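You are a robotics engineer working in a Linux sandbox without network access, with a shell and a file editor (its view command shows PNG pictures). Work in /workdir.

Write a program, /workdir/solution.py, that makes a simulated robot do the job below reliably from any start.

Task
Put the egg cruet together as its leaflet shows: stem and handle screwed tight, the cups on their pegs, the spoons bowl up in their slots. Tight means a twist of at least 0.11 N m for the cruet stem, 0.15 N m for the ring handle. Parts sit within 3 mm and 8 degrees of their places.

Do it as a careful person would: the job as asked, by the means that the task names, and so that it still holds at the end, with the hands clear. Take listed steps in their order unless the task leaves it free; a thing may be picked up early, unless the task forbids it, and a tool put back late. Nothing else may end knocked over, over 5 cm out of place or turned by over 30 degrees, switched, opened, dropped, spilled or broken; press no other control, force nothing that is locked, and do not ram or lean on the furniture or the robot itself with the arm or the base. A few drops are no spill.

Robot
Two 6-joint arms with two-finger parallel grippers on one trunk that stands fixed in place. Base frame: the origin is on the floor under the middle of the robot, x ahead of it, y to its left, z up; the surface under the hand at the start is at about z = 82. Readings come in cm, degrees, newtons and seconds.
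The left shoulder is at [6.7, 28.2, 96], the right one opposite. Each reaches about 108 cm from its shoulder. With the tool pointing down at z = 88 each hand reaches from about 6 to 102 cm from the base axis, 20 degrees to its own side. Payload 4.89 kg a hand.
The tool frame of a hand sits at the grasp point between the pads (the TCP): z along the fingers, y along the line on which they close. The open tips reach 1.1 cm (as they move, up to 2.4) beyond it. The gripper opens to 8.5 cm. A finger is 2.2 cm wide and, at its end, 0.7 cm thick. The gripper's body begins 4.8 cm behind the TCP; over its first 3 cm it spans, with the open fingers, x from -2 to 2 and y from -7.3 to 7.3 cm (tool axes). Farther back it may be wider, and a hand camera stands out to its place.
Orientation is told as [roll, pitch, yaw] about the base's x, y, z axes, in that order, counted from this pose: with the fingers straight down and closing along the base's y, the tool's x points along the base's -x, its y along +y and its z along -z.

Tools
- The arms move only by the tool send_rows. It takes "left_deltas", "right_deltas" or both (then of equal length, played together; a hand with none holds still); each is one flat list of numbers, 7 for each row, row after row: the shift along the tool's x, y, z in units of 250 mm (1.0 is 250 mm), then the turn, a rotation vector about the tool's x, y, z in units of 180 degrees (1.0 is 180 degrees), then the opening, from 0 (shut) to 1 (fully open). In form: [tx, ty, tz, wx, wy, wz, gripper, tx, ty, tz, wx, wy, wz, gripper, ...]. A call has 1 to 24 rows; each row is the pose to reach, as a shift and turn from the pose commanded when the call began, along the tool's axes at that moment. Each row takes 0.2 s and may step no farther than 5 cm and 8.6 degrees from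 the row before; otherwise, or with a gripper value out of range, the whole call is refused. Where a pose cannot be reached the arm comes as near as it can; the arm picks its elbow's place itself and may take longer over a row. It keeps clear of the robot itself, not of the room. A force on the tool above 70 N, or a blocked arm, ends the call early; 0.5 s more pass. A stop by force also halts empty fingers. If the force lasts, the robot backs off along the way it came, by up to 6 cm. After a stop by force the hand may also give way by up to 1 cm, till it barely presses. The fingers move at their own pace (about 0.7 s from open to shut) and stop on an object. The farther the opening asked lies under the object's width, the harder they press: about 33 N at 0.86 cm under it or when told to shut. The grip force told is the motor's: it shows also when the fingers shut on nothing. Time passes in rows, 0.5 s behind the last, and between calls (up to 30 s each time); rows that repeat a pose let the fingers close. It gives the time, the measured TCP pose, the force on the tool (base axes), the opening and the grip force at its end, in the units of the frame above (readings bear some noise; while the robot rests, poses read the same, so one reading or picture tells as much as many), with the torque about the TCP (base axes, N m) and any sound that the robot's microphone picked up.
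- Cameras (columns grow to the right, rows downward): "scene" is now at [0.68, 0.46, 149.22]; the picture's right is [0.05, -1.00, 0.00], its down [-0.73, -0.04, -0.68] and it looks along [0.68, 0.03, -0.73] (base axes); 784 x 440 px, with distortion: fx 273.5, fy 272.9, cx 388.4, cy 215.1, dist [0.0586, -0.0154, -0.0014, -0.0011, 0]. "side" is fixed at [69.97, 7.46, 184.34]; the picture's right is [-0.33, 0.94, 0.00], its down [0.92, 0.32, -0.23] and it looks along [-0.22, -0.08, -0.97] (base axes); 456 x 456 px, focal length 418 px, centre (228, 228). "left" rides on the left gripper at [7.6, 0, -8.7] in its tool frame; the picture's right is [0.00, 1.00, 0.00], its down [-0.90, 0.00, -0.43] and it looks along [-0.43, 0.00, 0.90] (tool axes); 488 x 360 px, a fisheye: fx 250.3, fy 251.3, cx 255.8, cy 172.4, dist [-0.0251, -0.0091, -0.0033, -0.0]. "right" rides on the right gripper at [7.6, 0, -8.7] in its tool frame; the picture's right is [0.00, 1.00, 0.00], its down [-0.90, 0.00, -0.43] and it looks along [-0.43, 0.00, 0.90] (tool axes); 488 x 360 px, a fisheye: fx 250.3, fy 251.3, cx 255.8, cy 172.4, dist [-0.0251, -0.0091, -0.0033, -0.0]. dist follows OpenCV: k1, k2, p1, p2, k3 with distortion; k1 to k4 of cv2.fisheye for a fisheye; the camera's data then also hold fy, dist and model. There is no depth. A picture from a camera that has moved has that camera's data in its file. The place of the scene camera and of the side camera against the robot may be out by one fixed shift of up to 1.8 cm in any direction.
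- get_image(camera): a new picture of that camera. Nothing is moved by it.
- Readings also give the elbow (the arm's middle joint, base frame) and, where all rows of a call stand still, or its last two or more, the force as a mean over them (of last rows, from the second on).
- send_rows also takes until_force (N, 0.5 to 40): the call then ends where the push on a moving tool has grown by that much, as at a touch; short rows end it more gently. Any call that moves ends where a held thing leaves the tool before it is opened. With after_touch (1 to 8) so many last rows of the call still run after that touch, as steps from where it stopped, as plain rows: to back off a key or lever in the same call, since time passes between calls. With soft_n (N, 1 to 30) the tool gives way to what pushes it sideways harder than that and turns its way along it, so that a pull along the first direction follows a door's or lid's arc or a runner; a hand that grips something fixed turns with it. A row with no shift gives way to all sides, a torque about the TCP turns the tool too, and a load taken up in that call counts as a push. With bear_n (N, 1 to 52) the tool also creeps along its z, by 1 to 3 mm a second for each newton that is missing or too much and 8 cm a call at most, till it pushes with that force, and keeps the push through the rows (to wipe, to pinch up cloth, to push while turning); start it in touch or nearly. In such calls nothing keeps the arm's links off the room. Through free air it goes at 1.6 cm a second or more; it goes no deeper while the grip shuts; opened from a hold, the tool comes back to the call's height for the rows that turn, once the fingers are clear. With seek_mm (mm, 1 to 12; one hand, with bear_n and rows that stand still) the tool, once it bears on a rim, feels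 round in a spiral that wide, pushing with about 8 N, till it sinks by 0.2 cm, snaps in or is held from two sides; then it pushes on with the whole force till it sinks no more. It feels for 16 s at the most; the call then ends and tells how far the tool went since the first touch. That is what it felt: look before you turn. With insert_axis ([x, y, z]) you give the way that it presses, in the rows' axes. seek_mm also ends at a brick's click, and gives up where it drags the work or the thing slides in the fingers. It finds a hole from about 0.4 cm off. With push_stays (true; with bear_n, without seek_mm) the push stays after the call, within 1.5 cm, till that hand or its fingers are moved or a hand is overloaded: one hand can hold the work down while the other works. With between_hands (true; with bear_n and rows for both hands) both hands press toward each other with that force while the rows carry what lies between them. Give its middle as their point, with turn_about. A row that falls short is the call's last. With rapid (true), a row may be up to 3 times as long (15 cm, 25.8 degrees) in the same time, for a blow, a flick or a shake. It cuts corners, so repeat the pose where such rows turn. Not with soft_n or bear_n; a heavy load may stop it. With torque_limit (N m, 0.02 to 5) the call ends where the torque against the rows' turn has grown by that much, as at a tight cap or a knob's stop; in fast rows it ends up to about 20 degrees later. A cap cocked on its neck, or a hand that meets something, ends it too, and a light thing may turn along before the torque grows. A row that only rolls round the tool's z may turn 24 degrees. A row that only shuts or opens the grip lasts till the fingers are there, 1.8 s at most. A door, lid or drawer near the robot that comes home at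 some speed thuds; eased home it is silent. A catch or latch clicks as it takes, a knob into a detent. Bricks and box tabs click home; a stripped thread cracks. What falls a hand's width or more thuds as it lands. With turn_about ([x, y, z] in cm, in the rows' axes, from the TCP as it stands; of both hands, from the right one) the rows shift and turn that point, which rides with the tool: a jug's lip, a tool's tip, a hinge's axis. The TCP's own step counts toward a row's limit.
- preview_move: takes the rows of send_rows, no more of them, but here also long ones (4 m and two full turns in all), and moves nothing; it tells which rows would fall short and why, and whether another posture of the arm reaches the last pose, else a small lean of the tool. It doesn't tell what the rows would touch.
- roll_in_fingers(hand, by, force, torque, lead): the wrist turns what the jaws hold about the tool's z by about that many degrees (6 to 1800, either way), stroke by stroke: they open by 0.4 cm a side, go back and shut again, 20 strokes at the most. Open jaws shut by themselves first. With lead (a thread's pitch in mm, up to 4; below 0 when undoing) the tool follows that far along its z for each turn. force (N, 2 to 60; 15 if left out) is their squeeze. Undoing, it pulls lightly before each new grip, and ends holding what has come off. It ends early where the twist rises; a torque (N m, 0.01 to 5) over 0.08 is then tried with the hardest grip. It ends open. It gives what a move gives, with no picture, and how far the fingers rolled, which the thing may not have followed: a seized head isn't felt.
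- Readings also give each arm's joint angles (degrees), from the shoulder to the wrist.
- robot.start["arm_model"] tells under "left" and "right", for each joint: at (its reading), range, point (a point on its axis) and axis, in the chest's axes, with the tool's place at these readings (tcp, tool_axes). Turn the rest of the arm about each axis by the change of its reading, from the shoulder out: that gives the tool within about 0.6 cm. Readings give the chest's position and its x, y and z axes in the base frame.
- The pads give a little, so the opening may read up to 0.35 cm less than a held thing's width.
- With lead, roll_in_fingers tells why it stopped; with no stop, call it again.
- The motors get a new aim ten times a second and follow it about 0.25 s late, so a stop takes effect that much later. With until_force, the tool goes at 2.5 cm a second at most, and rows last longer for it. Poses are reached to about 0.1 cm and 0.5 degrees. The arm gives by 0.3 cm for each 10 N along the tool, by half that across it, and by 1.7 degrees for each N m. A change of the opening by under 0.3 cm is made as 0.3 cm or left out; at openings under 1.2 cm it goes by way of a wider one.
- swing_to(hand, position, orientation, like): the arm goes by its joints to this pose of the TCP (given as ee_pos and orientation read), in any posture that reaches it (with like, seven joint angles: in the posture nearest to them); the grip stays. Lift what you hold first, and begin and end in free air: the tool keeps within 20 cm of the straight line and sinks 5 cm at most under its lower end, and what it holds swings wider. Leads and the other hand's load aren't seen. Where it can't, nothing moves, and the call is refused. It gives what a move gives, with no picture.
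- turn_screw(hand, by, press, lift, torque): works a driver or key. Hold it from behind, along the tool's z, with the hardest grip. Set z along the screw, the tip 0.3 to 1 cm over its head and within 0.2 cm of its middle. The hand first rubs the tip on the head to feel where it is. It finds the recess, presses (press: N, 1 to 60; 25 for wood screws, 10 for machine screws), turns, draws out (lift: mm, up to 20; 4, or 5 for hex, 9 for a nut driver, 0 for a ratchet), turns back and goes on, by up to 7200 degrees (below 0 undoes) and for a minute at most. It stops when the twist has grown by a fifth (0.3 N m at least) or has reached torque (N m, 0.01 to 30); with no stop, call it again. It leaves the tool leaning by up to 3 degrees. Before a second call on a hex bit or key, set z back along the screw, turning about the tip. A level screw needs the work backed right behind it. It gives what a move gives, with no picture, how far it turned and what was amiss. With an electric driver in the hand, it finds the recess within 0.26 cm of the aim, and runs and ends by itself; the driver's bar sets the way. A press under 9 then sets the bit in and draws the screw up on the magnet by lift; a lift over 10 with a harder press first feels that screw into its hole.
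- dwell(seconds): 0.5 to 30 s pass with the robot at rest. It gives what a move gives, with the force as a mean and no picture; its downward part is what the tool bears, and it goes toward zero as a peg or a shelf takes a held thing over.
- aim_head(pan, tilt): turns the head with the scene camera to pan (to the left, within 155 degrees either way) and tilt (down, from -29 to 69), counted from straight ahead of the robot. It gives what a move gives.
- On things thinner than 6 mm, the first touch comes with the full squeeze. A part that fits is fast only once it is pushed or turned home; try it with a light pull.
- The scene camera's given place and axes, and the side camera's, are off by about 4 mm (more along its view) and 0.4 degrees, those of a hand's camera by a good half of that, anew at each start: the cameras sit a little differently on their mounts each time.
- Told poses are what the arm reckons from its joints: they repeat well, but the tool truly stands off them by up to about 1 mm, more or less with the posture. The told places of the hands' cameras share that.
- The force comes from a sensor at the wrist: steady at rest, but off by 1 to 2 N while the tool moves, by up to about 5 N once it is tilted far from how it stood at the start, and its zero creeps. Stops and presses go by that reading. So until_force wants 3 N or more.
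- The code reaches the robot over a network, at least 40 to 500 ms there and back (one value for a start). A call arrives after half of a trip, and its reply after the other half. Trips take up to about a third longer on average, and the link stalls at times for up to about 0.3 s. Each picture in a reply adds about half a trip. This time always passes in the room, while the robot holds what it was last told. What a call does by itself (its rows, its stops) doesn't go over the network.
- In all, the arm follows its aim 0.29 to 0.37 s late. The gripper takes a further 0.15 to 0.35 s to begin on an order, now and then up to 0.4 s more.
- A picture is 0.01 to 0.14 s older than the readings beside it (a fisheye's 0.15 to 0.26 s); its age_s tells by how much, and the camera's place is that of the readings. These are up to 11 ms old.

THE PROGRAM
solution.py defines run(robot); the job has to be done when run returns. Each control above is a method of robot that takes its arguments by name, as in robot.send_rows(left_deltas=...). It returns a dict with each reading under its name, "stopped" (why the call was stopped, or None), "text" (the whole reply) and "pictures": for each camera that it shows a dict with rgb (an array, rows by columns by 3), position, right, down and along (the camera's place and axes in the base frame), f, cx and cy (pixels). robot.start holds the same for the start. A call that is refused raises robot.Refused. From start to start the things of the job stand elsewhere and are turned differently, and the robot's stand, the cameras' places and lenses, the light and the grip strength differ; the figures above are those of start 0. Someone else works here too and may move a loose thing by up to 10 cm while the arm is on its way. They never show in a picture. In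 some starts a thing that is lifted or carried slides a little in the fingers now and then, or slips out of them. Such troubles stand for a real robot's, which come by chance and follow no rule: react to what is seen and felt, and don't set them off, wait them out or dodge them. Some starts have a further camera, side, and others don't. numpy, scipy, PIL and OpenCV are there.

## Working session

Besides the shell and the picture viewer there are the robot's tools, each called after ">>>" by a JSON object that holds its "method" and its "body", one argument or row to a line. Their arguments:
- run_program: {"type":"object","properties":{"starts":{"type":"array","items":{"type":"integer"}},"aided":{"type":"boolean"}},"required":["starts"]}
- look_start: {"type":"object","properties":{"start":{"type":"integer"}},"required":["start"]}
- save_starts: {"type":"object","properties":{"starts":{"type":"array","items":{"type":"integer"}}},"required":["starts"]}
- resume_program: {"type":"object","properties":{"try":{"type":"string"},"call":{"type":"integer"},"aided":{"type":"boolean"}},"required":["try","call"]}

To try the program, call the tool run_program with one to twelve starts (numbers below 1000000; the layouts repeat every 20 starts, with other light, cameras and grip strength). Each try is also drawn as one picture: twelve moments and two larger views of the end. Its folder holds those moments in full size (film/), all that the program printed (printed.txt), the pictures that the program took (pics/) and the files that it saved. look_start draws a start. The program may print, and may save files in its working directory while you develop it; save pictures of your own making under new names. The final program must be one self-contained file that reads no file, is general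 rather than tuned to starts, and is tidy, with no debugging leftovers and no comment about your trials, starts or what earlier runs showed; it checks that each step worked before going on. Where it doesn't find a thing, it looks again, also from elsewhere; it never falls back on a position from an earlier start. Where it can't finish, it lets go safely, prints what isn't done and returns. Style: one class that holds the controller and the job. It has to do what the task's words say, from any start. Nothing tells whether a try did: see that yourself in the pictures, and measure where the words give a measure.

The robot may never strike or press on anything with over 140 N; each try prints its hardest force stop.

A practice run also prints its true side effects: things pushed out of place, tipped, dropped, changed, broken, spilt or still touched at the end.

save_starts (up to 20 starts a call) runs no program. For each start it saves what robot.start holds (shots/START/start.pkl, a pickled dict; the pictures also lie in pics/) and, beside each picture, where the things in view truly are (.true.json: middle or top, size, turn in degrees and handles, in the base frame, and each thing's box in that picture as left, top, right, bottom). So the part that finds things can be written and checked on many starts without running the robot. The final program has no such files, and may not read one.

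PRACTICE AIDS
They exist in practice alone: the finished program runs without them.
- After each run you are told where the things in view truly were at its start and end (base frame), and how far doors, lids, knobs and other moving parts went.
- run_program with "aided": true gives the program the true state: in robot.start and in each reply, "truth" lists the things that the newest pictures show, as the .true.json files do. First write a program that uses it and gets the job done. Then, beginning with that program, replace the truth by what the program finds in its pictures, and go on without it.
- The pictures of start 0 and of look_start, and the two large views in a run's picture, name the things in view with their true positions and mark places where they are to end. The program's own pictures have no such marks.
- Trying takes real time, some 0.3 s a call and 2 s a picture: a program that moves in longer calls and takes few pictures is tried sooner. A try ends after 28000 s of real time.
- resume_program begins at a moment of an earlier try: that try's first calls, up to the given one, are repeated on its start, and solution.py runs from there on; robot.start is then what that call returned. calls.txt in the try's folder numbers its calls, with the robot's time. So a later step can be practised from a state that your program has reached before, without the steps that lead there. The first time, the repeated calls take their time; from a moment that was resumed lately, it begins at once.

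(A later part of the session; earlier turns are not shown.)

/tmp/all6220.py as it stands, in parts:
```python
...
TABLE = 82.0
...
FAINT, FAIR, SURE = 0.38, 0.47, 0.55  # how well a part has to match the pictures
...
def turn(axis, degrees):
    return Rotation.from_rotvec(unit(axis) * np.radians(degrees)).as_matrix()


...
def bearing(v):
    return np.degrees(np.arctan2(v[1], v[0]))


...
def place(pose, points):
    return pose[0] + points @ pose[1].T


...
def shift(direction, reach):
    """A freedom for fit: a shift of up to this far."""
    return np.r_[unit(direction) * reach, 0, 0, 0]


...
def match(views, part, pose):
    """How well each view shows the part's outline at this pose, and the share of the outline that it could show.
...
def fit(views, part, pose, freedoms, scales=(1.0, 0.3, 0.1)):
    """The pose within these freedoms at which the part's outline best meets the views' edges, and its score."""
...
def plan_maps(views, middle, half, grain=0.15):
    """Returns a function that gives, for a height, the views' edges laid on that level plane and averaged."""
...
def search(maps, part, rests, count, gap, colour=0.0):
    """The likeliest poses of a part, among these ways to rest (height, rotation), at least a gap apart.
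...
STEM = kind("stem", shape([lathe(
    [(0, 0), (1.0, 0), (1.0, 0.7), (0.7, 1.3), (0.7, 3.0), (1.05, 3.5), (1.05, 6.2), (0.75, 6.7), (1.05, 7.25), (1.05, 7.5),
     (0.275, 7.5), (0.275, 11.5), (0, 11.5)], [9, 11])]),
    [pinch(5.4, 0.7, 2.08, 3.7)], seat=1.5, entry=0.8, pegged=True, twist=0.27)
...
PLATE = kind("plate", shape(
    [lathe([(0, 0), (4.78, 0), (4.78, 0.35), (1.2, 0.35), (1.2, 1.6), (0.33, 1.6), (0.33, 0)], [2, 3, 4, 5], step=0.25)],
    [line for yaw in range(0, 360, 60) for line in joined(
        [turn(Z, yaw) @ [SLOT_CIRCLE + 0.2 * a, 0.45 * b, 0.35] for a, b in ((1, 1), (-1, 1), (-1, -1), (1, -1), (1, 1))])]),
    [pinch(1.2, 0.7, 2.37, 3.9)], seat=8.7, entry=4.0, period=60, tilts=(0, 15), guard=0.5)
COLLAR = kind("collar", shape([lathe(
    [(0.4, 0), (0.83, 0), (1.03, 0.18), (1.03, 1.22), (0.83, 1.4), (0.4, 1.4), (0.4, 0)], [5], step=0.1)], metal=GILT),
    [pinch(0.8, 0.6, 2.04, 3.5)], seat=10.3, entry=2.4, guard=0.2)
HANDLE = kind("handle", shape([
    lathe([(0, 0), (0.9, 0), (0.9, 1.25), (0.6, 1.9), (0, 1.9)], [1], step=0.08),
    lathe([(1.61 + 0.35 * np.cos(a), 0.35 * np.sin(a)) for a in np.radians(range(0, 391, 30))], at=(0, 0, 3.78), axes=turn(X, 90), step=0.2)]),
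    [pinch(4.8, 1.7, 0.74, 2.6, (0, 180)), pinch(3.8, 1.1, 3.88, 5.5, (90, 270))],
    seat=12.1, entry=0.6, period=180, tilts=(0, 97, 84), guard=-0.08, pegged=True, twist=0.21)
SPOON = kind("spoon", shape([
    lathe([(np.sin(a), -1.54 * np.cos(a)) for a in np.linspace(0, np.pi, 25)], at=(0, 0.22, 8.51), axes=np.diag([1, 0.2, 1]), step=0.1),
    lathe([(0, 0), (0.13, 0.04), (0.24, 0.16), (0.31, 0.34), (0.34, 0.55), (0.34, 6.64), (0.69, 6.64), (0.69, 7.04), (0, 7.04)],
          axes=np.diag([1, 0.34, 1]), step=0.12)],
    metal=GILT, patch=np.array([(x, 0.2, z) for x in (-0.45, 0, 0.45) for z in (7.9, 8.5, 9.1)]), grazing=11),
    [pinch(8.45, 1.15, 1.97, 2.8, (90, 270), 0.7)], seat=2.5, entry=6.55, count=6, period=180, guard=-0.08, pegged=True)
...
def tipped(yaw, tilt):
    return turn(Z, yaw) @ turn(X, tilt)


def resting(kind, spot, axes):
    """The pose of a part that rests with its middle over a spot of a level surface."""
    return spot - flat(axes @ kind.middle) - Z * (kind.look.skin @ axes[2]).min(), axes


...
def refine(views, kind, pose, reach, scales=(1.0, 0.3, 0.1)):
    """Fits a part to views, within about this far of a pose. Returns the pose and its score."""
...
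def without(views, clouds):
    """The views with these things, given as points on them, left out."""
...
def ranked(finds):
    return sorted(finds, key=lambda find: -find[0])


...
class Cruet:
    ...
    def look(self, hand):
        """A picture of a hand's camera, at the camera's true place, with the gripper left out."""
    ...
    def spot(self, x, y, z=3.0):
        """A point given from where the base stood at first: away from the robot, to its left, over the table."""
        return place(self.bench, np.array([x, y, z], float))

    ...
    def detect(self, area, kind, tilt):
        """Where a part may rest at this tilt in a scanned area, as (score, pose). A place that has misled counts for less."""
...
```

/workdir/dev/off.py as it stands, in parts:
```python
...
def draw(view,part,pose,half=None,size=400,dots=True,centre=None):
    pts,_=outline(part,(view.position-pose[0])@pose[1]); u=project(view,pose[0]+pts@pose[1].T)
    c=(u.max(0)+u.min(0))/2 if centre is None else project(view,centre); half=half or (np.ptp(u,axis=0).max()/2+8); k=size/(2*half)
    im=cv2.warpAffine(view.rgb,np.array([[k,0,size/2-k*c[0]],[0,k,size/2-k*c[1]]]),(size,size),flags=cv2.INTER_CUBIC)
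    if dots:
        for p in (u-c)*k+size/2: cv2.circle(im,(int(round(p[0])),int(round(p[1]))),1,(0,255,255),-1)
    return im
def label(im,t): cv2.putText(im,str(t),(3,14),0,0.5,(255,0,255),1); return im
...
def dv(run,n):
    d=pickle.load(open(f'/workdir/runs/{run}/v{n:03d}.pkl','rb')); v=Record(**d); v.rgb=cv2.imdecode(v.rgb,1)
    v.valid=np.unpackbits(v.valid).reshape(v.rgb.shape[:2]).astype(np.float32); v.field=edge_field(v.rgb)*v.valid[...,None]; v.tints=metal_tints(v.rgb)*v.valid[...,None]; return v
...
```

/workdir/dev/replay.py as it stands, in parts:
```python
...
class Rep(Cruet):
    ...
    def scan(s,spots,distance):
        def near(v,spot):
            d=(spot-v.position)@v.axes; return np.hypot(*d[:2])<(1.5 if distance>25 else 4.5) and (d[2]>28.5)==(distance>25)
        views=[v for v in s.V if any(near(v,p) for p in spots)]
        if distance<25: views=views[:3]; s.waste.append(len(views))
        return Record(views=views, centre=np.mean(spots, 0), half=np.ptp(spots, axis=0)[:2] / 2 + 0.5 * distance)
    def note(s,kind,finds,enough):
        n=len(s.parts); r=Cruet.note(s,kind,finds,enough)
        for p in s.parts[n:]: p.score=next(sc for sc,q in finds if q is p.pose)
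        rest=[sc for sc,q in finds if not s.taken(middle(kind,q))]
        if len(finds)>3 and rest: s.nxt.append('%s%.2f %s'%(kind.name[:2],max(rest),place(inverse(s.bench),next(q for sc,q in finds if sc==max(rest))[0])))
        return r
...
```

```bash
cd /workdir/dev; ./L 023_156 880 1060 '> (carry|lower)|until_force: 4|fit|!! lower' 190 | cut -c1-190 | head -70
```

```text
. fit [view95,view96] <[63.36 5.16 83.48] x[0.06 1. 0.]> moved [-0.01 0.25 -0.12] score 0.58 [0.41 0.74]
> lower t=893 {hand=right part=spoon@<[63.36 5.16 83.6] x[0.1 0.99 0.]>
. fit [view97] <[60.77 -26.33 94.84] z[0 -0.01 1.] x[-0.89 -0.46 -0.]> moved [-0.03 0.06 -0.08] score 0.71 [0.71]
. fit [view97] <[60.57 -25.96 94.77] z[0.02 -0.05 1.] x[-0.89 -0.46 -0.]> moved [-0.23 0.43 0.35] score 0.54 [0.54]
. fit [view97] <[60.66 -26.09 94.27] z[0.01 -0.03 1.] x[-0.89 -0.46 -0.]> moved [-0.15 0.29 0.35] score 0.38 [0.38]
. fit [view97] <[60.86 -26.48 93.35] z[-0.01 0.01 1.] x[-0.89 -0.46 -0.]> moved [0.05 -0.09 -0.07] score 0.26 [0.26]
. fit [view97] <[60.99 -26.76 92.93] z[-0.02 0.04 1.] x[-0.89 -0.46 -0.]> moved [0.18 -0.37 0.01] score 0.29 [0.29]
. fit [view97] <[59.12 -22.95 92.1] x[0.44 -0.9 0.]> moved [0.13 0.07 0.] score 0.63 [0.63]
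. t=907.8 r n=23 {until_force: 4} [61.15 -27.07 95.66] [-0.1 0.1 117.2] F [0.0 0.3 1.1] Tz 0.03 w 1.95 STOP23 force
> carry t=911 {hand=left part=spoon@<[63.73 8.92 83.6] x[0.1 0.99 0.]>
. fit [view99,view100] <[63.88 8.93 83.43] x[0.1 1. 0.]> moved [0.15 0.01 -0.17] score 0.44 [0.25 0.62]
> lower t=931 {hand=left part=spoon@<[63.88 8.93 83.6] x[0.1 0.99 0.]>
. fit [view101] <[61.06 -19.84 94.78] z[0 -0.02 1.] x[0.84 -0.54 -0.01]> moved [0 0.14 -0.1] score 0.73 [0.73]
. fit [view101] <[61.06 -19.83 94.73] z[0 -0.01 1.] x[0.84 -0.54 -0.01]> moved [0 0.15 0.35] score 0.71 [0.71]
. fit [view101] <[60.89 -20.07 93.99] z[0.02 0.01 1.] x[0.84 -0.54 -0.01]> moved [-0.17 -0.1 0.11] score 0.35 [0.35]
. fit [view101] <[60.82 -20.17 93.73] z[0.02 0.02 1.] x[0.84 -0.54 -0.01]> moved [-0.24 -0.19 0.35] score 0.36 [0.36]
. fit [view101] <[61.4 -19.18 92.73] z[-0.03 -0.08 1.] x[0.84 -0.54 -0.01]> moved [0.34 0.8 -0.15] score 0.28 [0.28]
. fit [view101] <[59. -22.98 92.1] x[0.59 0.81 0.]> moved [0.04 0.19 0.] score 0.53 [0.53]
. t=944.5 l n=23 {until_force: 4} [61.52 -19.31 102.25] [0.6 -0.7 -123.0] F [0.5 -1.6 1.9] Tz 0.02 w 1.95 STOP7 force
. fit [view102] <[61.18 -19.92 93.9] z[0 0.01 1.] x[0.84 -0.55 0.01]> moved [0 -0.05 -0.02] score 0.62 [0.62]
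. fit [view102] <[61.18 -19.92 93.78] x[0.84 -0.55 0.01]> moved [0.01 -0.05 0.35] score 0.56 [0.56]
. fit [view102] <[60.92 -20.29 92.68] z[0.02 0.04 1.] x[0.84 -0.55 0.]> moved [-0.25 -0.42 -0.25] score 0.39 [0.39]
. fit [view102] <[60.93 -20.28 92.68] z[0.02 0.04 1.] x[0.84 -0.55 0.]> moved [-0.24 -0.41 0.26] score 0.38 [0.38]
. fit [view102] <[61.2 -19.97 91.58] z[-0.01 0.01 1.] x[0.84 -0.55 0.01]> moved [0.03 -0.1 -0.35] score 0.25 [0.25]
. fit [view102] <[59.03 -22.98 92.1] x[0.59 0.81 0.]> moved [0.07 0.19 0.] score 0.49 [0.49]
. t=951.9 l n=23 {until_force: 4} [61.69 -19.32 102.27] [0.0 -0.3 -122.9] F [0.1 -0.4 1.4] Tz 0.03 w 1.95 STOP7 force
. fit [view103] <[61.27 -19.87 93.95] x[0.84 -0.55 -0.01]> moved [-0.03 -0.03 0.02] score 0.67 [0.67]
. fit [view103] <[61.61 -19.33 93.79] z[-0.03 -0.06 1.] x[0.84 -0.55 -0.01]> moved [0.32 0.51 0.35] score 0.55 [0.55]
. fit [view103] <[61.38 -19.67 92.77] z[-0.01 -0.02 1.] x[0.84 -0.55 -0.01]> moved [0.08 0.17 -0.16] score 0.40 [0.4]
. fit [view103] <[61.39 -19.67 92.79] z[-0.01 -0.02 1.] x[0.84 -0.55 -0.01]> moved [0.09 0.17 0.35] score 0.40 [0.4]
. fit [view103] <[61.1 -20.07 91.59] z[0.02 0.02 1.] x[0.84 -0.55 -0.01]> moved [-0.2 -0.23 -0.35] score 0.37 [0.37]
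. fit [view103] <[59.04 -23.02 92.1] x[0.58 0.81 0.]> moved [0.08 0.16 0.] score 0.48 [0.48]
. t=961.6 l n=23 {until_force: 4} [61.59 -19.4 102.28] [-0.1 -0.3 -122.9] F [0.2 -1.3 1.6] Tz 0.02 w 1.95 STOP7 force
. fit [view104] <[61.21 -19.92 93.92] z[0 -0.01 1.] x[0.84 -0.54 -0.01]> moved [0.02 0.03 0.02] score 0.70 [0.7]
. fit [view104] <[61.19 -19.95 93.75] x[0.84 -0.54 -0.01]> moved [0 0 0.35] score 0.58 [0.58]
. fit [view104] <[60.95 -20.28 92.75] z[0.03 0.03 1.] x[0.84 -0.54 -0.01]> moved [-0.24 -0.32 -0.15] score 0.47 [0.47]
. fit [view104] <[61.34 -19.72 92.75] z[-0.01 -0.03 1.] x[0.84 -0.54 -0.01]> moved [0.15 0.24 0.35] score 0.35 [0.35]
. fit [view104] <[61.4 -19.61 91.6] z[-0.02 -0.04 1.] x[0.84 -0.54 -0.01]> moved [0.21 0.35 -0.31] score 0.35 [0.35]
. fit [view104] <[59.02 -23. 92.1] x[0.59 0.81 0.]> moved [0.06 0.18 0.] score 0.50 [0.5]
. t=969.0 l n=23 {until_force: 4} [61.61 -19.38 102.26] [0.0 -0.4 -122.9] F [0.2 -0.4 1.5] Tz 0.04 w 1.95 STOP7 force
. fit [view105] <[61.21 -19.91 93.93] x[0.84 -0.55 -0.01]> moved [-0.01 -0.02 0.] score 0.68 [0.68]
. fit [view105] <[61.2 -19.92 93.77] x[0.84 -0.55 -0.01]> moved [-0.02 -0.03 0.35] score 0.58 [0.58]
. fit [view105] <[61.41 -19.59 92.99] z[-0.02 -0.04 1.] x[0.84 -0.55 -0.01]> moved [0.18 0.3 0.07] score 0.35 [0.35]
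. fit [view105] <[61.35 -19.69 92.77] z[-0.01 -0.03 1.] x[0.84 -0.55 -0.01]> moved [0.13 0.21 0.35] score 0.36 [0.36]
. fit [view105] <[61.22 -19.86 92.15] z[0 -0.01 1.] x[0.84 -0.55 -0.01]> moved [0 0.03 0.23] score 0.38 [0.38]
. fit [view105] <[59.02 -23. 92.1] x[0.52 0.85 0.]> moved [0.06 0.17 0.] score 0.48 [0.48]
. t=974.4 l n=23 {until_force: 4} [61.5 -19.07 102.29] [0.0 -0.3 -123.0] F [0.9 -0.5 1.7] Tz 0.03 w 1.95 STOP6 force
. fit [view106] <[60.78 -19.95 93.89] z[0.04 0.04 1.] x[0.84 -0.55 -0.01]> moved [-0.28 -0.34 0.02] score 0.63 [0.63]
. fit [view106] <[61.03 -19.6 93.73] z[0.01 0 1.] x[0.84 -0.55 -0.01]> moved [-0.04 0.01 0.35] score 0.58 [0.58]
. fit [view106] <[61.09 -19.56 92.71] z[0 -0.01 1.] x[0.84 -0.55 -0.01]> moved [0.03 0.05 -0.16] score 0.44 [0.44]
. fit [view106] <[60.97 -19.73 92.22] z[0.01 0.01 1.] x[0.84 -0.55 -0.01]> moved [-0.09 -0.12 -0.16] score 0.50 [0.5]
. fit [view106] <[60.97 -19.72 92.21] z[0.01 0.01 1.] x[0.84 -0.55 -0.01]> moved [-0.09 -0.11 0.33] score 0.50 [0.5]
. fit [view106] <[59.02 -23.01 92.1] x[0.57 0.83 0.]> moved [0.06 0.16 0.] score 0.39 [0.39]
. t=979.8 l n=23 {until_force: 4} [61.43 -19.53 102.29] [0.5 2.4 -122.9] F [0.2 -0.9 1.3] Tz 0.02 w 1.95 STOP6 force
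. fit [view107] <[61.13 -20.04 93.94] x[0.84 -0.54 0.]> moved [0.04 0.02 0.01] score 0.66 [0.66]
. fit [view107] <[61.37 -19.67 93.78] z[-0.03 -0.04 1.] x[0.84 -0.54 0.]> moved [0.28 0.38 0.35] score 0.63 [0.63]
. fit [view107] <[61.27 -19.82 93.28] z[-0.02 -0.02 1.] x[0.84 -0.54 0.]> moved [0.18 0.23 0.35] score 0.44 [0.44]
. fit [view107] <[61.18 -19.98 92.78] z[-0.01 0 1.] x[0.84 -0.54 0.]> moved [0.09 0.07 0.35] score 0.41 [0.41]
. fit [view107] <[61.24 -19.88 92.] z[-0.01 -0.01 1.] x[0.84 -0.54 0.]> moved [0.15 0.17 0.07] score 0.39 [0.39]
. fit [view107] <[59.04 -23.01 92.1] x[0.58 0.81 0.]> moved [0.08 0.17 0.] score 0.54 [0.54]
. t=989.1 l n=23 {until_force: 4} [61.66 -19.35 102.29] [0.5 2.4 -122.9] F [0.4 -1.1 1.3] Tz 0.03 w 1.95 STOP6 force
. fit [view108] <[61.32 -19.85 93.93] x[0.84 -0.54 0.]> moved [-0.01 -0.01 -0.02] score 0.70 [0.7]
. fit [view108] <[61.59 -19.46 93.8] z[-0.03 -0.04 1.] x[0.84 -0.54 0.]> moved [0.27 0.39 0.35] score 0.66 [0.66]
. fit [view108] <[61.46 -19.69 93.04] z[-0.02 -0.02 1.] x[0.84 -0.54 0.01]> moved [0.14 0.16 0.09] score 0.45 [0.45]
. fit [view108] <[61.4 -19.74 92.8] z[-0.01 -0.01 1.] x[0.84 -0.54 0.]> moved [0.08 0.11 0.35] score 0.47 [0.47]
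. fit [view108] <[61.25 -19.97 92.02] z[0 0.01 1.] x[0.84 -0.54 0.]> moved [-0.07 -0.13 0.07] score 0.52 [0.52]
. fit [view108] <[59.02 -22.99 92.1] x[0.55 0.83 0.]> moved [0.06 0.18 0.] score 0.57 [0.57]
. t=996.7 l n=23 {until_force: 4} [61.4 -19.35 102.3] [0.6 2.4 -122.9] F [0.9 -0.2 0.7] Tz 0.01 w 1.95 STOP7 force
. fit [view109] <[61.06 -19.89 93.89] x[0.84 -0.54 -0.]> moved [-0.04 0 0.03] score 0.64 [0.64]
. fit [view109] <[61.39 -19.43 93.71] z[-0.03 -0.05 1.] x[0.84 -0.54 0.]> moved [0.28 0.46 0.35] score 0.60 [0.6]
```

```bash
cd /workdir/dev; cat replay.py t54.py; sed -n 140,275p p2_geom.py | head -10; cat p3_shape.py
```

```text
"""take_stock on recorded views"""
from off import *
import re
for f in ('p5_arm.py','p6_job.py'): pass
exec(compile(open('p5_arm.py').read()+open('p6_job.py').read(),'p56','exec'))
NAMES = {'stem': 'cruet stem', 'cup': 'plated egg cup', 'plate': 'slotted spoon plate', 'collar': 'gilt collar', 'handle': 'ring handle', 'spoon': 'egg spoon'}
class Rep(Cruet):
    def __init__(s,run):
        S=pickle.load(open(f'/workdir/runs/{run}/stock.pkl','rb')); s.base,s.bench=S['base'],S['bench']; s.fixtures={'base':S['fixtures']['base']}; s.parts=[]; s.lost=[]; s.run=run; s.waste=[]
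        ns=[]; on=False
        for l in open(f'/workdir/runs/{run}/log.txt'):
            l=l.strip()
            if l.startswith('> take_stock'): on=True
            if l.startswith('> fetch'): break
            if on and l.startswith('. view'): ns.append(int(l.split()[2]))
        s.V=dvs(run,ns)
    def scan(s,spots,distance):
        def near(v,spot):
            d=(spot-v.position)@v.axes; return np.hypot(*d[:2])<(1.5 if distance>25 else 4.5) and (d[2]>28.5)==(distance>25)
        views=[v for v in s.V if any(near(v,p) for p in spots)]
        if distance<25: views=views[:3]; s.waste.append(len(views))
        return Record(views=views, centre=np.mean(spots, 0), half=np.ptp(spots, axis=0)[:2] / 2 + 0.5 * distance)
    def note(s,kind,finds,enough):
        n=len(s.parts); r=Cruet.note(s,kind,finds,enough)
        for p in s.parts[n:]: p.score=next(sc for sc,q in finds if q is p.pose)
        rest=[sc for sc,q in finds if not s.taken(middle(kind,q))]
        if len(finds)>3 and rest: s.nxt.append('%s%.2f %s'%(kind.name[:2],max(rest),place(inverse(s.bench),next(q for sc,q in finds if sc==max(rest))[0])))
        return r
def rep(run):
    c=Rep(run); c.nxt=[]; t=time.time(); c.take_stock(); T=(tr(run) or [])+[t for v in c.V for t in v.truth or []]; out=[]
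    for p in c.parts:
        off=min([np.linalg.norm(t['centre']-middle(p.kind,p.pose)) for t in T if t['name']==NAMES[p.kind.name]],default=-1)
        if not standing(p.pose) or off>.45 or p.score<.6: out.append('%s%s %.2f off %.2f'%(p.kind.name,'' if standing(p.pose) else '_',p.score,off))
    print(run[9:],'%.0fs'%(time.time()-t),'MISS' if len(c.parts)<16 else '',[k.name for k in STEPS if c.missing(k)] or '',c.waste,'|'.join(out),' '.join(x for x in c.nxt if float(x[2:6])>.45),flush=True); return c
if __name__=='__main__':
    R=[os.path.basename(r) for r in sorted(glob.glob('/workdir/runs/01[679]_*'))]
    for run in (R[int(sys.argv[1])::2] if len(sys.argv[1])==1 else sys.argv[1:]): rep(run)
from off import *
import re
def best(V,kind,tilts):
    c=np.mean([v.position+v.axes[:,2]*19 for v in V],0); maps=plan_maps(V,c,(9.5,9.5)); out=[]
    for tilt in tilts:
        t=time.time(); f=ranked([(likeness(V,kind,p),p) for p in candidates(V,maps,kind,tilt,(0,BOARD_HEIGHT),12)])[0]
        T=[x for x in V[1].truth if x['name']=='ring handle'][0]
        out.append('%d: %.2f off %.2f tilt %.0f/%s %.1fs'%(tilt,f[0],np.linalg.norm(middle(kind,f[1])-T['centre']),angle_between(f[1][1][:,2],Z),T['tilt'],time.time()-t))
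    return out
for run in ('021_start116','021_start119','021_start114','021_start112'):
    txt=open(f'/workdir/runs/{run}/log.txt').read()
    for m in re.finditer(r'> examine t=\d+ handle \[\[',txt):
        ns=[int(x) for x in re.findall(r'\. view (\d+)',txt[m.start():m.start()+3000])][:3]
        if 'view' in txt[m.start():].split('\n')[2]+txt[m.start():].split('\n')[3]: print(run[-3:],ns[0],best(dvs(run,ns),HANDLE,(97,84)),flush=True)
        s = 1 + r2 * (k[0] + r2 * (k[1] + r2 * k[4]))
        u = x * s + 2 * k[2] * x * y + k[3] * (r2 + 2 * x * x)
        v = y * s + k[2] * (r2 + 2 * y * y) + 2 * k[3] * x * y
    return np.stack([u, v], -1) * view.focal + view.centre


def project_edges(view, points, tangents):
    """Pixels of edge points, and the edges' unit normals in the picture."""
    pixels = project(view, points)
    along = unit(project(view, points + 0.01 * tangents) - pixels)

# ---------------------------------------------------------------- shapes and their outlines

def circle(radius, count):
    a = np.linspace(0, 2 * np.pi, count, endpoint=False)
    return radius * np.c_[np.cos(a), np.sin(a), 0 * a], np.c_[-np.sin(a), np.cos(a), 0 * a]


def joined(corners):
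    corners = np.array(corners, float)
    return list(zip(corners[:-1], corners[1:]))


def strokes(lines, step):
    """Points and tangents along straight lines, each given by its two ends."""
    points, tangents = [], []
    for a, b in np.array(lines, float):
        count = max(1, int(round(np.linalg.norm(b - a) / step)))
        points += [a + (b - a) * (i + 0.5) / count for i in range(count)]
        tangents += [unit(b - a)] * count
    return np.array(points), np.array(tangents)


def lathe(profile, rims=(), at=(0, 0, 0), axes=np.eye(3), step=0.15, grain=0.025):
    """A turned body. Its profile (radius, height) runs from below, round the outside, to the top.

    Rims are the numbers of the profile's corners that show as edges from any side. The axes may also stretch it.
    """
    profile = np.array(profile, float)
    low = profile[:, 1].min()
    solid = np.zeros((int(np.ptp(profile[:, 1]) / grain) + 2, int(profile[:, 0].max() / grain) + 2), np.uint8)
    cv2.fillPoly(solid, [np.round((profile - [0, low]) / grain).astype(np.int32)], 1)
    solid = cv2.erode(np.pad(solid, 1), np.ones((3, 3)))[1:-1, 1:-1]
    slopes = unit(np.diff(profile, axis=0))
    hoops = []
    for i, (radius, height) in enumerate(profile[1:-1], 1):
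        before, after = slopes[i - 1], slopes[i]
        if i in rims or before[0] * after[1] > before[1] * after[0]:
            out, tangents = circle(1.0, int(np.clip(2 * np.pi * radius / step, 12, 120)))
            faces = [(out * dz - Z * dr) * (i not in rims) for dr, dz in (before, after)]
            hoops.append(np.stack([out * radius + Z * height, tangents, *faces]))
    points, tangents = strokes(joined(np.insert(profile, 1, 0, axis=1)), step)
    rising = np.abs(tangents[:, 2]) > 0.1
    skin = np.vstack([circle(radius, int(16 * radius) + 1)[0] + Z * height
                      for radius, height in [*profile, *strokes(joined(profile), 0.5)[0]]])
    return Record(at=np.array(at, float), axes=axes, inward=np.linalg.inv(axes.T), solid=solid, low=low, grain=grain,
                  hoops=np.hstack(hoops), flank=(points[rising], tangents[rising]), skin=at + skin @ axes.T)


def shape(bodies, lines=(), metal=SILVER, patch=None, grazing=21):
    """A part's look, from turned bodies and sharp straight edges.

    Its skin is a cloud of points on it; its patch are the points that have the colour of its metal. Edges do not count
    where they run within the grazing angle of the line of sight.
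    """
    lines = strokes(lines, 0.12) if len(lines) else None
    skin = np.vstack([body.skin for body in bodies])
    skin = skin[np.unique(np.round(skin / 0.3), axis=0, return_index=True)[1]]
    return Record(bodies=bodies, lines=lines, skin=skin, metal=metal, patch=skin if patch is None else patch, grazing=grazing)


def outline(look, eye):
    """Points and tangents of the edges that an eye at this place in the part's frame sees."""
    found = [look.lines] if look.lines else []
    for body in look.bodies:
        sight = (eye - body.at) @ body.inward
        points, tangents, before, after = body.hoops
        edge = ((sight - points) * before).sum(1) * ((sight - points) * after).sum(1) <= 0
        edges = [(points[edge], tangents[edge])]
        points, slopes = body.flank
        cos = (points[:, 0] + slopes[:, 0] / slopes[:, 2] * (sight[2] - points[:, 2])) / (np.hypot(*sight[:2]) + 1e-9)
        points, slopes, cos = (a[np.abs(cos) < 0.8] for a in (points, slopes, cos))
        for side in (1, -1):
            a = np.radians(bearing(sight)) + side * np.arccos(cos)
            out = np.c_[np.cos(a), np.sin(a), 0 * a]
            edges.append((out * points[:, :1] + Z * points[:, 2:], out * slopes[:, :1] + Z * slopes[:, 2:]))
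        found += [(body.at + points @ body.axes.T, unit(tangents @ body.axes.T)) for points, tangents in edges]
    points, tangents = (np.vstack(a) for a in zip(*found))
    rays = unit(eye - points)
    probes = points[:, None] + rays[:, None] * np.geomspace(0.08, 9.0, 40)[:, None]
    seen = np.abs((rays * tangents).sum(1)) < np.cos(np.radians(look.grazing))
    for body in look.bodies:
        q = (probes - body.at) @ body.inward
        cell = np.stack([np.maximum(np.hypot(q[..., 0], q[..., 1]), 2 * body.grain), q[..., 2] - body.low], -1)
        seen &= ~sample(body.solid, cell / body.grain).any(1)
    return points[seen], tangents[seen]


def shift(direction, reach):
    """A freedom for fit: a shift of up to this far."""
    return np.r_[unit(direction) * reach, 0, 0, 0]


def swing(axis, degrees, about=(0, 0, 0)):
    """A freedom for fit: a turn of up to this much, about a point given from the pose's own."""
    w = unit(axis) * np.radians(degrees)
    return np.r_[-np.cross(w, about), w]


def match(views, part, pose):
    """How well each view shows the part's outline at this pose, and the share of the outline that it could show.

    The outline is judged by its weaker directions, so that a straight edge of something else counts for little.
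    """
    scores, shares = [], []
    for view in views:
        points, tangents = outline(part, (view.position - pose[0]) @ pose[1])
        pixels, normals = project_edges(view, place(pose, points), tangents @ pose[1].T)
        seen = sample(view.valid, pixels[None])[0]
        strength = np.clip(response(sample(view.field, pixels[None])[0], normals), -0.2, 1.2)
        direction = (np.arctan2(normals[:, 1], normals[:, 0]) % np.pi * 4 / np.pi).astype(int) % 4
        means = np.bincount(direction, strength, 4) / (np.bincount(direction, seen, 4) + 2)
        scores.append(np.sort(means)[:3].mean())
        shares.append(seen.mean())
    return np.array(scores), np.array(shares)


def sheen(views, part, pose):
    """How much of the part's place has the colour of its metal."""
    pixels = [project(view, place(pose, part.patch))[None] for view in views]
    return (sum(sample(view.tints, at)[..., part.metal].sum() for view, at in zip(views, pixels))
            / (sum(sample(view.valid, at).sum() for view, at in zip(views, pixels)) + 0.2 * len(part.patch)))


def verdict(views, part, pose):
    scores, shares = match(views, part, pose)
    return float(scores @ shares / max(shares.sum(), 0.4 * len(views)))


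def fit(views, part, pose, freedoms, scales=(1.0, 0.3, 0.1)):
    """The pose within these freedoms at which the part's outline best meets the views' edges, and its score."""
    point, axes = pose
    freedoms = np.array(freedoms)
    dice = np.random.default_rng(0)
    for scale in scales:
        pixels, normals, slopes = [], [], []
        for view in views:
            points, tangents = outline(part, (view.position - point) @ axes)
            arms = points @ axes.T
            pixel, normal = project_edges(view, point + arms, tangents @ axes.T)
            steps = freedoms[:, None, :3] + np.cross(freedoms[:, None, 3:], arms)
            pixels.append(pixel)
            normals.append(normal)
            slopes.append(((project(view, point + arms + 0.01 * steps) - pixel) * normal).sum(-1) * 100 * scale)
        slopes = np.hstack(slopes)
        span = np.clip(np.abs(slopes).sum(0).max(), 2.0, 45.0)
        offsets = np.linspace(-span, span, 2 * int(min(4 * span, 50)) + 1)
        table = np.vstack([response(sample(view.field, pixel[:, None] + normal[:, None] * offsets[:, None]), normal[:, None])
                           for view, pixel, normal in zip(views, pixels, normals)])
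        table = np.maximum(table, -0.2).astype(np.float32)
        rows = np.arange(len(table), dtype=np.float32)
        best, spread = np.zeros(len(freedoms)), np.full(len(freedoms), 0.6)
        for count in (150 * len(freedoms), 120, 80, 60, 60):
            trials = np.clip(best + spread * dice.standard_normal((count, len(freedoms))), -1, 1)
            trials[0] = best
            columns = (trials @ slopes + span) / (offsets[1] - offsets[0])
            worth = sample(table, np.stack([columns, np.broadcast_to(rows, columns.shape)], -1)).sum(1)
            elite = trials[np.argsort(-worth)[:8]]
            best, spread = elite[0], np.maximum(np.sqrt(((elite - elite[0]) ** 2).mean(0)), 0.3 * spread)
        step = best * scale @ freedoms
        point, axes = point + step[:3], Rotation.from_rotvec(step[3:]).as_matrix() @ axes
    return (point, axes), verdict(views, part, (point, axes))


def plan_maps(views, middle, half, grain=0.15):
    """Returns a function that gives, for a height, the views' edges laid on that level plane and averaged."""
    xs, ys = (middle[i] + np.arange(-half[i], half[i], grain) for i in (0, 1))
    cache = {}

    def level(z):
        if z not in cache:
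            grid = np.stack(np.broadcast_arrays(xs[None], ys[:, None], z), -1)
            total, weights = 0.0, 0.3
            for view in views:
                pixels = project(view, grid)
                weight = cv2.erode(sample(view.valid, pixels), np.ones((3, 3))) * unit(view.position - grid)[..., 2] ** 2
                layers = np.dstack([edge_field(sample(view.rgb, pixels), 0.8, 2.0), sample(view.tints, pixels)])
                total = total + layers * weight[..., None]
                weights = weights + weight
            cache[z] = cv2.split(cv2.GaussianBlur((total / weights[..., None]).astype(np.float32), (0, 0), 0.7))
        return cache[z]

    return Record(level=level, xs=xs, ys=ys, grain=grain, barred=np.zeros((len(ys), len(xs)), bool))


def search(maps, part, rests, count, gap, colour=0.0):
    """The likeliest poses of a part, among these ways to rest (height, rotation), at least a gap apart.

    Its metal's colour counts this much beside its edges.
    """
    def gathered(layer, points, weights):
        cells = np.round(points[:, :2] / maps.grain).astype(int)
        size = np.abs(cells).max()
        kernel = np.zeros((2 * size + 1,) * 2, np.float32)
        np.add.at(kernel, (cells[:, 1] + size, cells[:, 0] + size), weights)
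        return cv2.filter2D(layer, -1, kernel, borderType=cv2.BORDER_CONSTANT)

    best = np.full((len(maps.ys), len(maps.xs)), -9.0, np.float32)
    which, centres = np.zeros(best.shape, int), []
    for index, (z, axes) in enumerate(rests):
        centres.append(flat(axes @ part.skin.mean(0)))
        points, tangents = (a @ axes.T for a in outline(part, (40 * Z + 0.01 * X) @ axes))
        points = points - centres[-1]
        points, tangents = points[np.abs(tangents[:, 2]) < 0.5], unit(tangents[np.abs(tangents[:, 2]) < 0.5, :2])
        levels = np.round((points[:, 2] + z) / 0.6) * 0.6
        lengthwise = np.abs(tangents @ unit(axes[:2, 0])) > 0.7
        totals = np.zeros((2, *best.shape), np.float32)
        for total, group in zip(totals, (lengthwise, ~lengthwise)):
            for height in np.unique(levels[group]):
                here = group & (levels == height)
                tx, ty = tangents[here].T
                for channel, weights in enumerate((ty * ty - tx * tx, -2 * tx * ty)):
                    total += gathered(maps.level(round(height, 1))[channel], points[here], weights / (group.sum() + 3))
        total = 0.8 * totals.min(0) + 0.2 * totals.max(0)
        patch = part.patch @ axes.T - centres[-1]
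        levels = np.round((patch[:, 2] + z) / 0.6) * 0.6
        for height in np.unique(levels) if colour else ():
            total += gathered(maps.level(round(height, 1))[2 + part.metal], patch[levels == height], colour / len(patch))
        which[total > best] = index
        best = np.maximum(best, total)
    best[maps.barred] = -9.0
    poses = []
    for _ in range(count):
        j, i = np.unravel_index(best.argmax(), best.shape)
        z, axes = rests[which[j, i]]
        poses.append(([maps.xs[i], maps.ys[j], z] - centres[which[j, i]], axes))
        cv2.circle(best, (int(i), int(j)), int(gap / maps.grain), -9.0, -1)
    return poses
```

```bash
cd /workdir/dev; cat > t60.py <<'E'
from replay import *
run='023_start150'
c=Rep(run); c.nxt=[]
area=c.scan([c.spot(-1, 21), c.spot(-1, 33)], 30)
for kind in (PLATE,STEM,SPOON,COLLAR): c.note(kind,c.detect(area,kind,0),SURE)
print([p.kind.name for p in c.parts])
pose=(np.array([53.1,8.1,82.9]),turn(Z,-94))
known=[place(part.pose, part.kind.look.skin) for part in c.parts]
V=without(area.views,known+[c.fixtures['base']])
p,s=refine(V,HANDLE,pose,0.5,(1.0,0.3)); print(p[0],bearing(p[1][:,0]),s,match(V,HANDLE.look,p))
maps=plan_maps(V,area.centre,area.half)
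rests=[resting(HANDLE,Z*(TABLE+.95),tipped(y,0)) for y in np.linspace(0,180,12,endpoint=False)]
for q in search(maps,HANDLE.look,[(a[2],b) for a,b in rests],40,1.0): print(q[0][:2].round(1),end=' ')
for sc,q in ranked(c.detect(area,HANDLE,0))[:4]: print('%.2f'%sc,q[0],bearing(q[1][:,0]))
ims=[label(draw(v,HANDLE.look,p,half=50,size=300,dots=False),i) for i,v in enumerate(area.views)]
cv2.imwrite('/workdir/v/a.png',np.vstack([np.hstack(ims[:3]),np.hstack(ims[3:6])])[...,::-1])
E
python3 t60.py; ./L 023_150 657 800 'survey|found' 150
```

```text
['plate', 'stem', 'spoon', 'spoon', 'spoon', 'spoon', 'spoon', 'spoon', 'collar']
[53.07  8.15 82.71] -94.79631842215213 0.5354009107182882 (array([0.31, 0.56, 0.61, 0.47, 0.56, 0.72]), array([1.  , 1.  , 1.  , 1.  , 1.  , 0.86], dtype=float32))
[69.8 15.1] [71.1 15.2] [70.6 10.1] [ 75.1 -11.2] [70.5  2.9] [52.1  8.5] [69.4  2.9] [69.4  7.3] [69.4  8.8] [69.5  5.9] [69.5  4.4] [69.5 10.3] [57.5 27.2] [59.1 28. ] [55.5 20.2] [55.3 22.1] [57.7 -5. ] [62.3 19.3] [67.1 18.1] [59.1 12.2] [53.1  8. ] [68.9 17.9] [ 75.2 -10.3] [51.7 27.4] [63.2 -4.6] [58.7  8.5] [65.5  3.5] [67.  21.4] [52.8 17.6] [63.  14.6] [57.8 19.3] [68.5  0.2] [65.3 18.2] [59.1 14.3] [59.1 13.3] [50.2 14.3] [65.7  2.6] [49.9 13.3] [51.7 11.3] [71.8 17.9] 0.42 [61.17 -5.95 82.19] 114.66986904635651
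0.37 [63.06 19.98 82.19] 66.82995924311196
0.32 [52.09  8.46 82.93] 40.91187176842024
0.27 [63.71 -4.49 82.01] 24.9161817203283
> survey t=657 [[68.48 15.25 84.]] 27 [handle] 0.47
> survey t=724 [[65.32 -51.59 84.]] 27 [handle] 0.47
> survey t=763 [[63.44 0.63 85.],[63.7 16.63 85.]] 27 [handle] 0.47
. found 0.63 off -1.00 handle@<[53.06 8.16 82.77] x[0.07 1. 0.]>
```

View /workdir/v/a.png

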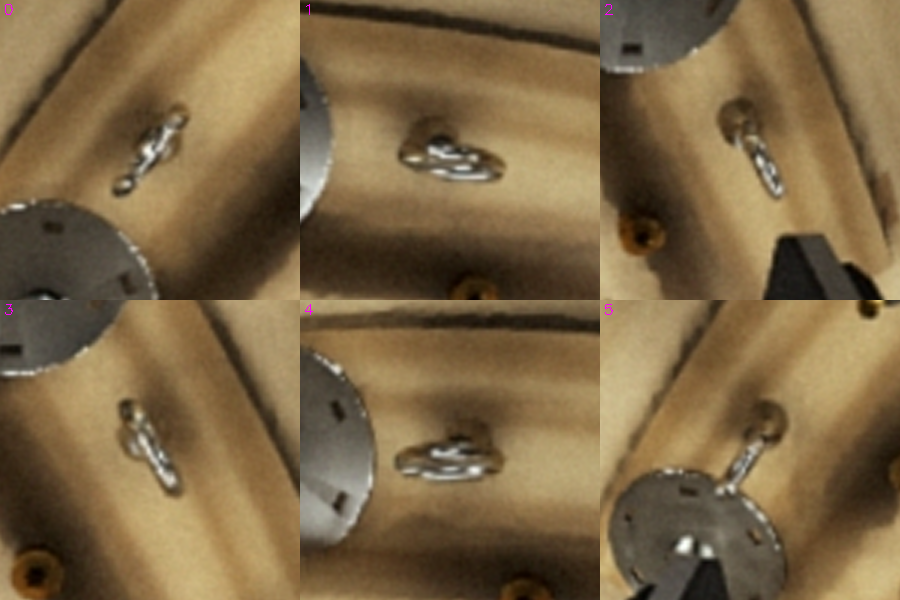

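```bash
cd /workdir/dev; cat > t61.py <<'E'
from off import *
run='023_start156'
ims=[]
for n in (101,102,104):
    v=dv(run,n)
    for yaw in (53.9,57.5):
        p=(np.array([59.02,-23.0,92.1]),turn(Z,yaw)); ims.append(label(draw(v,PLATE.look,p,size=440,dots=yaw<55),'%d %.1f'%(n,yaw)))
    print(n,[ '%.2f'%fit([v],PLATE.look,(p[0],turn(Z,y)),[shift(X,.3),shift(Y,.3)])[1] for y in range(50,64)])
cv2.imwrite('/workdir/v/a.png',np.vstack([np.hstack(ims[::2]),np.hstack(ims[1::2])])[...,::-1])
E
python3 t61.py; ./L 023_156 996 1260 '> (carry|lower|set_aside)|until_force: 4|92.1\] x.*moved|!! lower' 130 | cut -c1-130 | head -70
```

```text
101 ['0.46', '0.49', '0.51', '0.52', '0.53', '0.52', '0.52', '0.53', '0.52', '0.53', '0.52', '0.52', '0.50', '0.49']
102 ['0.45', '0.47', '0.48', '0.50', '0.49', '0.48', '0.48', '0.48', '0.48', '0.49', '0.49', '0.49', '0.48', '0.46']
104 ['0.47', '0.47', '0.50', '0.51', '0.50', '0.50', '0.49', '0.47', '0.48', '0.48', '0.48', '0.47', '0.45', '0.44']
. t=996.7 l n=23 {until_force: 4} [61.4 -19.35 102.3] [0.6 2.4 -122.9] F [0.9 -0.2 0.7] Tz 0.01 w 1.95 STOP7 force
. fit [view109] <[59.05 -23. 92.1] x[0.57 0.82 0.]> moved [0.09 0.18 0.] score 0.55 [0.55]
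. t=1006.1 l n=23 {until_force: 4} [61.62 -19.09 102.3] [0.6 2.4 -122.9] F [0.7 -0.3 1.1] Tz 0.03 w 1.95 STOP7 force
. fit [view110] <[59.04 -22.99 92.1] x[0.56 0.83 0.]> moved [0.08 0.18 0.] score 0.56 [0.56]
. t=1013.6 l n=23 {until_force: 4} [61.36 -19.55 102.3] [0.4 2.9 -122.9] F [0.5 0.1 0.8] Tz 0.02 w 1.95 STOP7 force
. fit [view111] <[59. -23.01 92.1] x[0.58 0.81 0.]> moved [0.04 0.16 0.] score 0.51 [0.51]
. t=1021.0 l n=23 {until_force: 4} [61.61 -19.34 102.31] [0.4 2.9 -122.9] F [1.5 -0.4 1.0] Tz 0.03 w 1.95 STOP6 force
. fit [view112] <[59.04 -23.03 92.1] x[0.57 0.82 0.]> moved [0.08 0.14 0.] score 0.55 [0.55]
. t=1030.4 l n=23 {until_force: 4} [61.43 -19.51 102.27] [0.1 2.3 -122.9] F [0.8 -0.6 1.2] Tz 0.03 w 1.95 STOP6 force
. fit [view113] <[61.1 -20 92.1] x[0.84 -0.54 -0.]> moved [-0.01 0 -0.33] score 0.48 [0.48]
. fit [view113] <[59. -22.99 92.1] x[0.58 0.81 0.]> moved [0.04 0.18 0.] score 0.55 [0.55]
. t=1041.9 l n=23 {until_force: 4} [61.7 -19.18 102.29] [0.4 2.9 -122.9] F [0.9 -0.7 1.0] Tz 0.03 w 1.95 STOP6 force
. fit [view114] <[59.03 -23.01 92.1] x[0.59 0.81 0.]> moved [0.07 0.17 0.] score 0.53 [0.53]
. t=1047.3 l n=23 {until_force: 4} [61.42 -19.71 102.28] [0.1 2.3 -122.9] F [1.5 -0.8 1.5] Tz 0.02 w 1.95 STOP6 force
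. fit [view115] <[59.04 -23.02 92.1] x[0.57 0.82 0.]> moved [0.08 0.16 0.] score 0.54 [0.54]
. t=1052.9 l n=23 {until_force: 4} [61.52 -19.46 102.3] [0.5 2.9 -122.9] F [0.7 -0.6 1.7] Tz 0.02 w 1.95 STOP7 force
!! lower Setback the spoon does not go onto its seat
> set_aside t=1054 {hand=left part=spoon@<[63.88 8.93 83.6] x[0.1 0.99 0.]> grasp={pinch={height=8.45 ahead=0.70} spin=270 lean=0 
> lower t=1054 {hand=left part=spoon@<[63.88 8.93 83.6] x[0.1 0.99 0.]>
. t=1068.8 l n=10 {until_force: 4} [42.39 -2.73 86.39] [0.0 59.3 54.3] F [-0.8 1.1 1.2] Tz 0.22 w 1.95
> carry t=1123 {hand=left part=spoon@<[37.14 -9.87 82.23] z[0.61 0.79 -0.02] x[-0.79 0.6 -0.07]>
> lower t=1144 {hand=left part=spoon@<[37.24 -9.95 82.38] z[0.58 0.81 -0.02] x[-0.81 0.58 -0.02]>
. fit [view128] <[58.91 -23.27 92.1] x[0.54 0.84 0.]> moved [-0.07 -0.11 0.] score 0.48 [0.48]
. t=1156.3 l n=23 {until_force: 4} [62.07 -18.23 102.19] [-0.2 -38.1 -121.8] F [-0.7 0.1 0.1] Tz 0.13 w 1.98 STOP6 force
. fit [view129] <[58.89 -23.29 92.1] x[0.55 0.84 0.]> moved [-0.1 -0.13 0.] score 0.43 [0.43]
. t=1165.5 l n=23 {until_force: 4} [62.17 -18.18 102.17] [0.1 -38.9 -122.0] F [-0.2 0.7 0.5] Tz 0.13 w 1.98 STOP6 force
. fit [view130] <[58.92 -23.29 92.1] x[0.54 0.84 0.]> moved [-0.06 -0.13 0.] score 0.48 [0.48]
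. t=1172.8 l n=23 {until_force: 4} [62.07 -18.29 102.17] [-0.5 -39.0 -121.6] F [-0.3 0.7 0.3] Tz 0.11 w 1.98 STOP6 force
. fit [view131] <[58.91 -23.29 92.1] x[0.54 0.84 0.]> moved [-0.07 -0.13 0.] score 0.46 [0.46]
. t=1180.0 l n=23 {until_force: 4} [62.16 -18.19 102.18] [0.0 -38.9 -122.0] F [-0.7 0.4 0.9] Tz 0.14 w 1.98 STOP6 force
. fit [view132] <[58.91 -23.26 92.1] x[0.55 0.84 0.]> moved [-0.07 -0.1 0.] score 0.42 [0.42]
. t=1191.2 l n=23 {until_force: 4} [62.31 -18.09 95.58] [-0.5 -39.0 -121.6] F [-1.0 0.7 0.3] Tz 0.18 w 1.98 STOP23 force
> carry t=1194 {hand=right part=spoon@<[64.13 12.87 83.6] x[0.1 0.99 0.]>
> lower t=1215 {hand=right part=spoon@<[64.17 13.11 83.6] x[0.1 0.99 0.]>
. fit [view136] <[58.96 -22.95 92.1] x[1. -0.03 0.]> moved [-0.05 0.05 0.] score 0.43 [0.43]
. t=1233.5 r n=23 {until_force: 4} [63.36 -23.08 95.65] [0.5 -0.2 -2.9] F [0.5 0.7 1.4] Tz 0.03 w 1.95 STOP22 force
```

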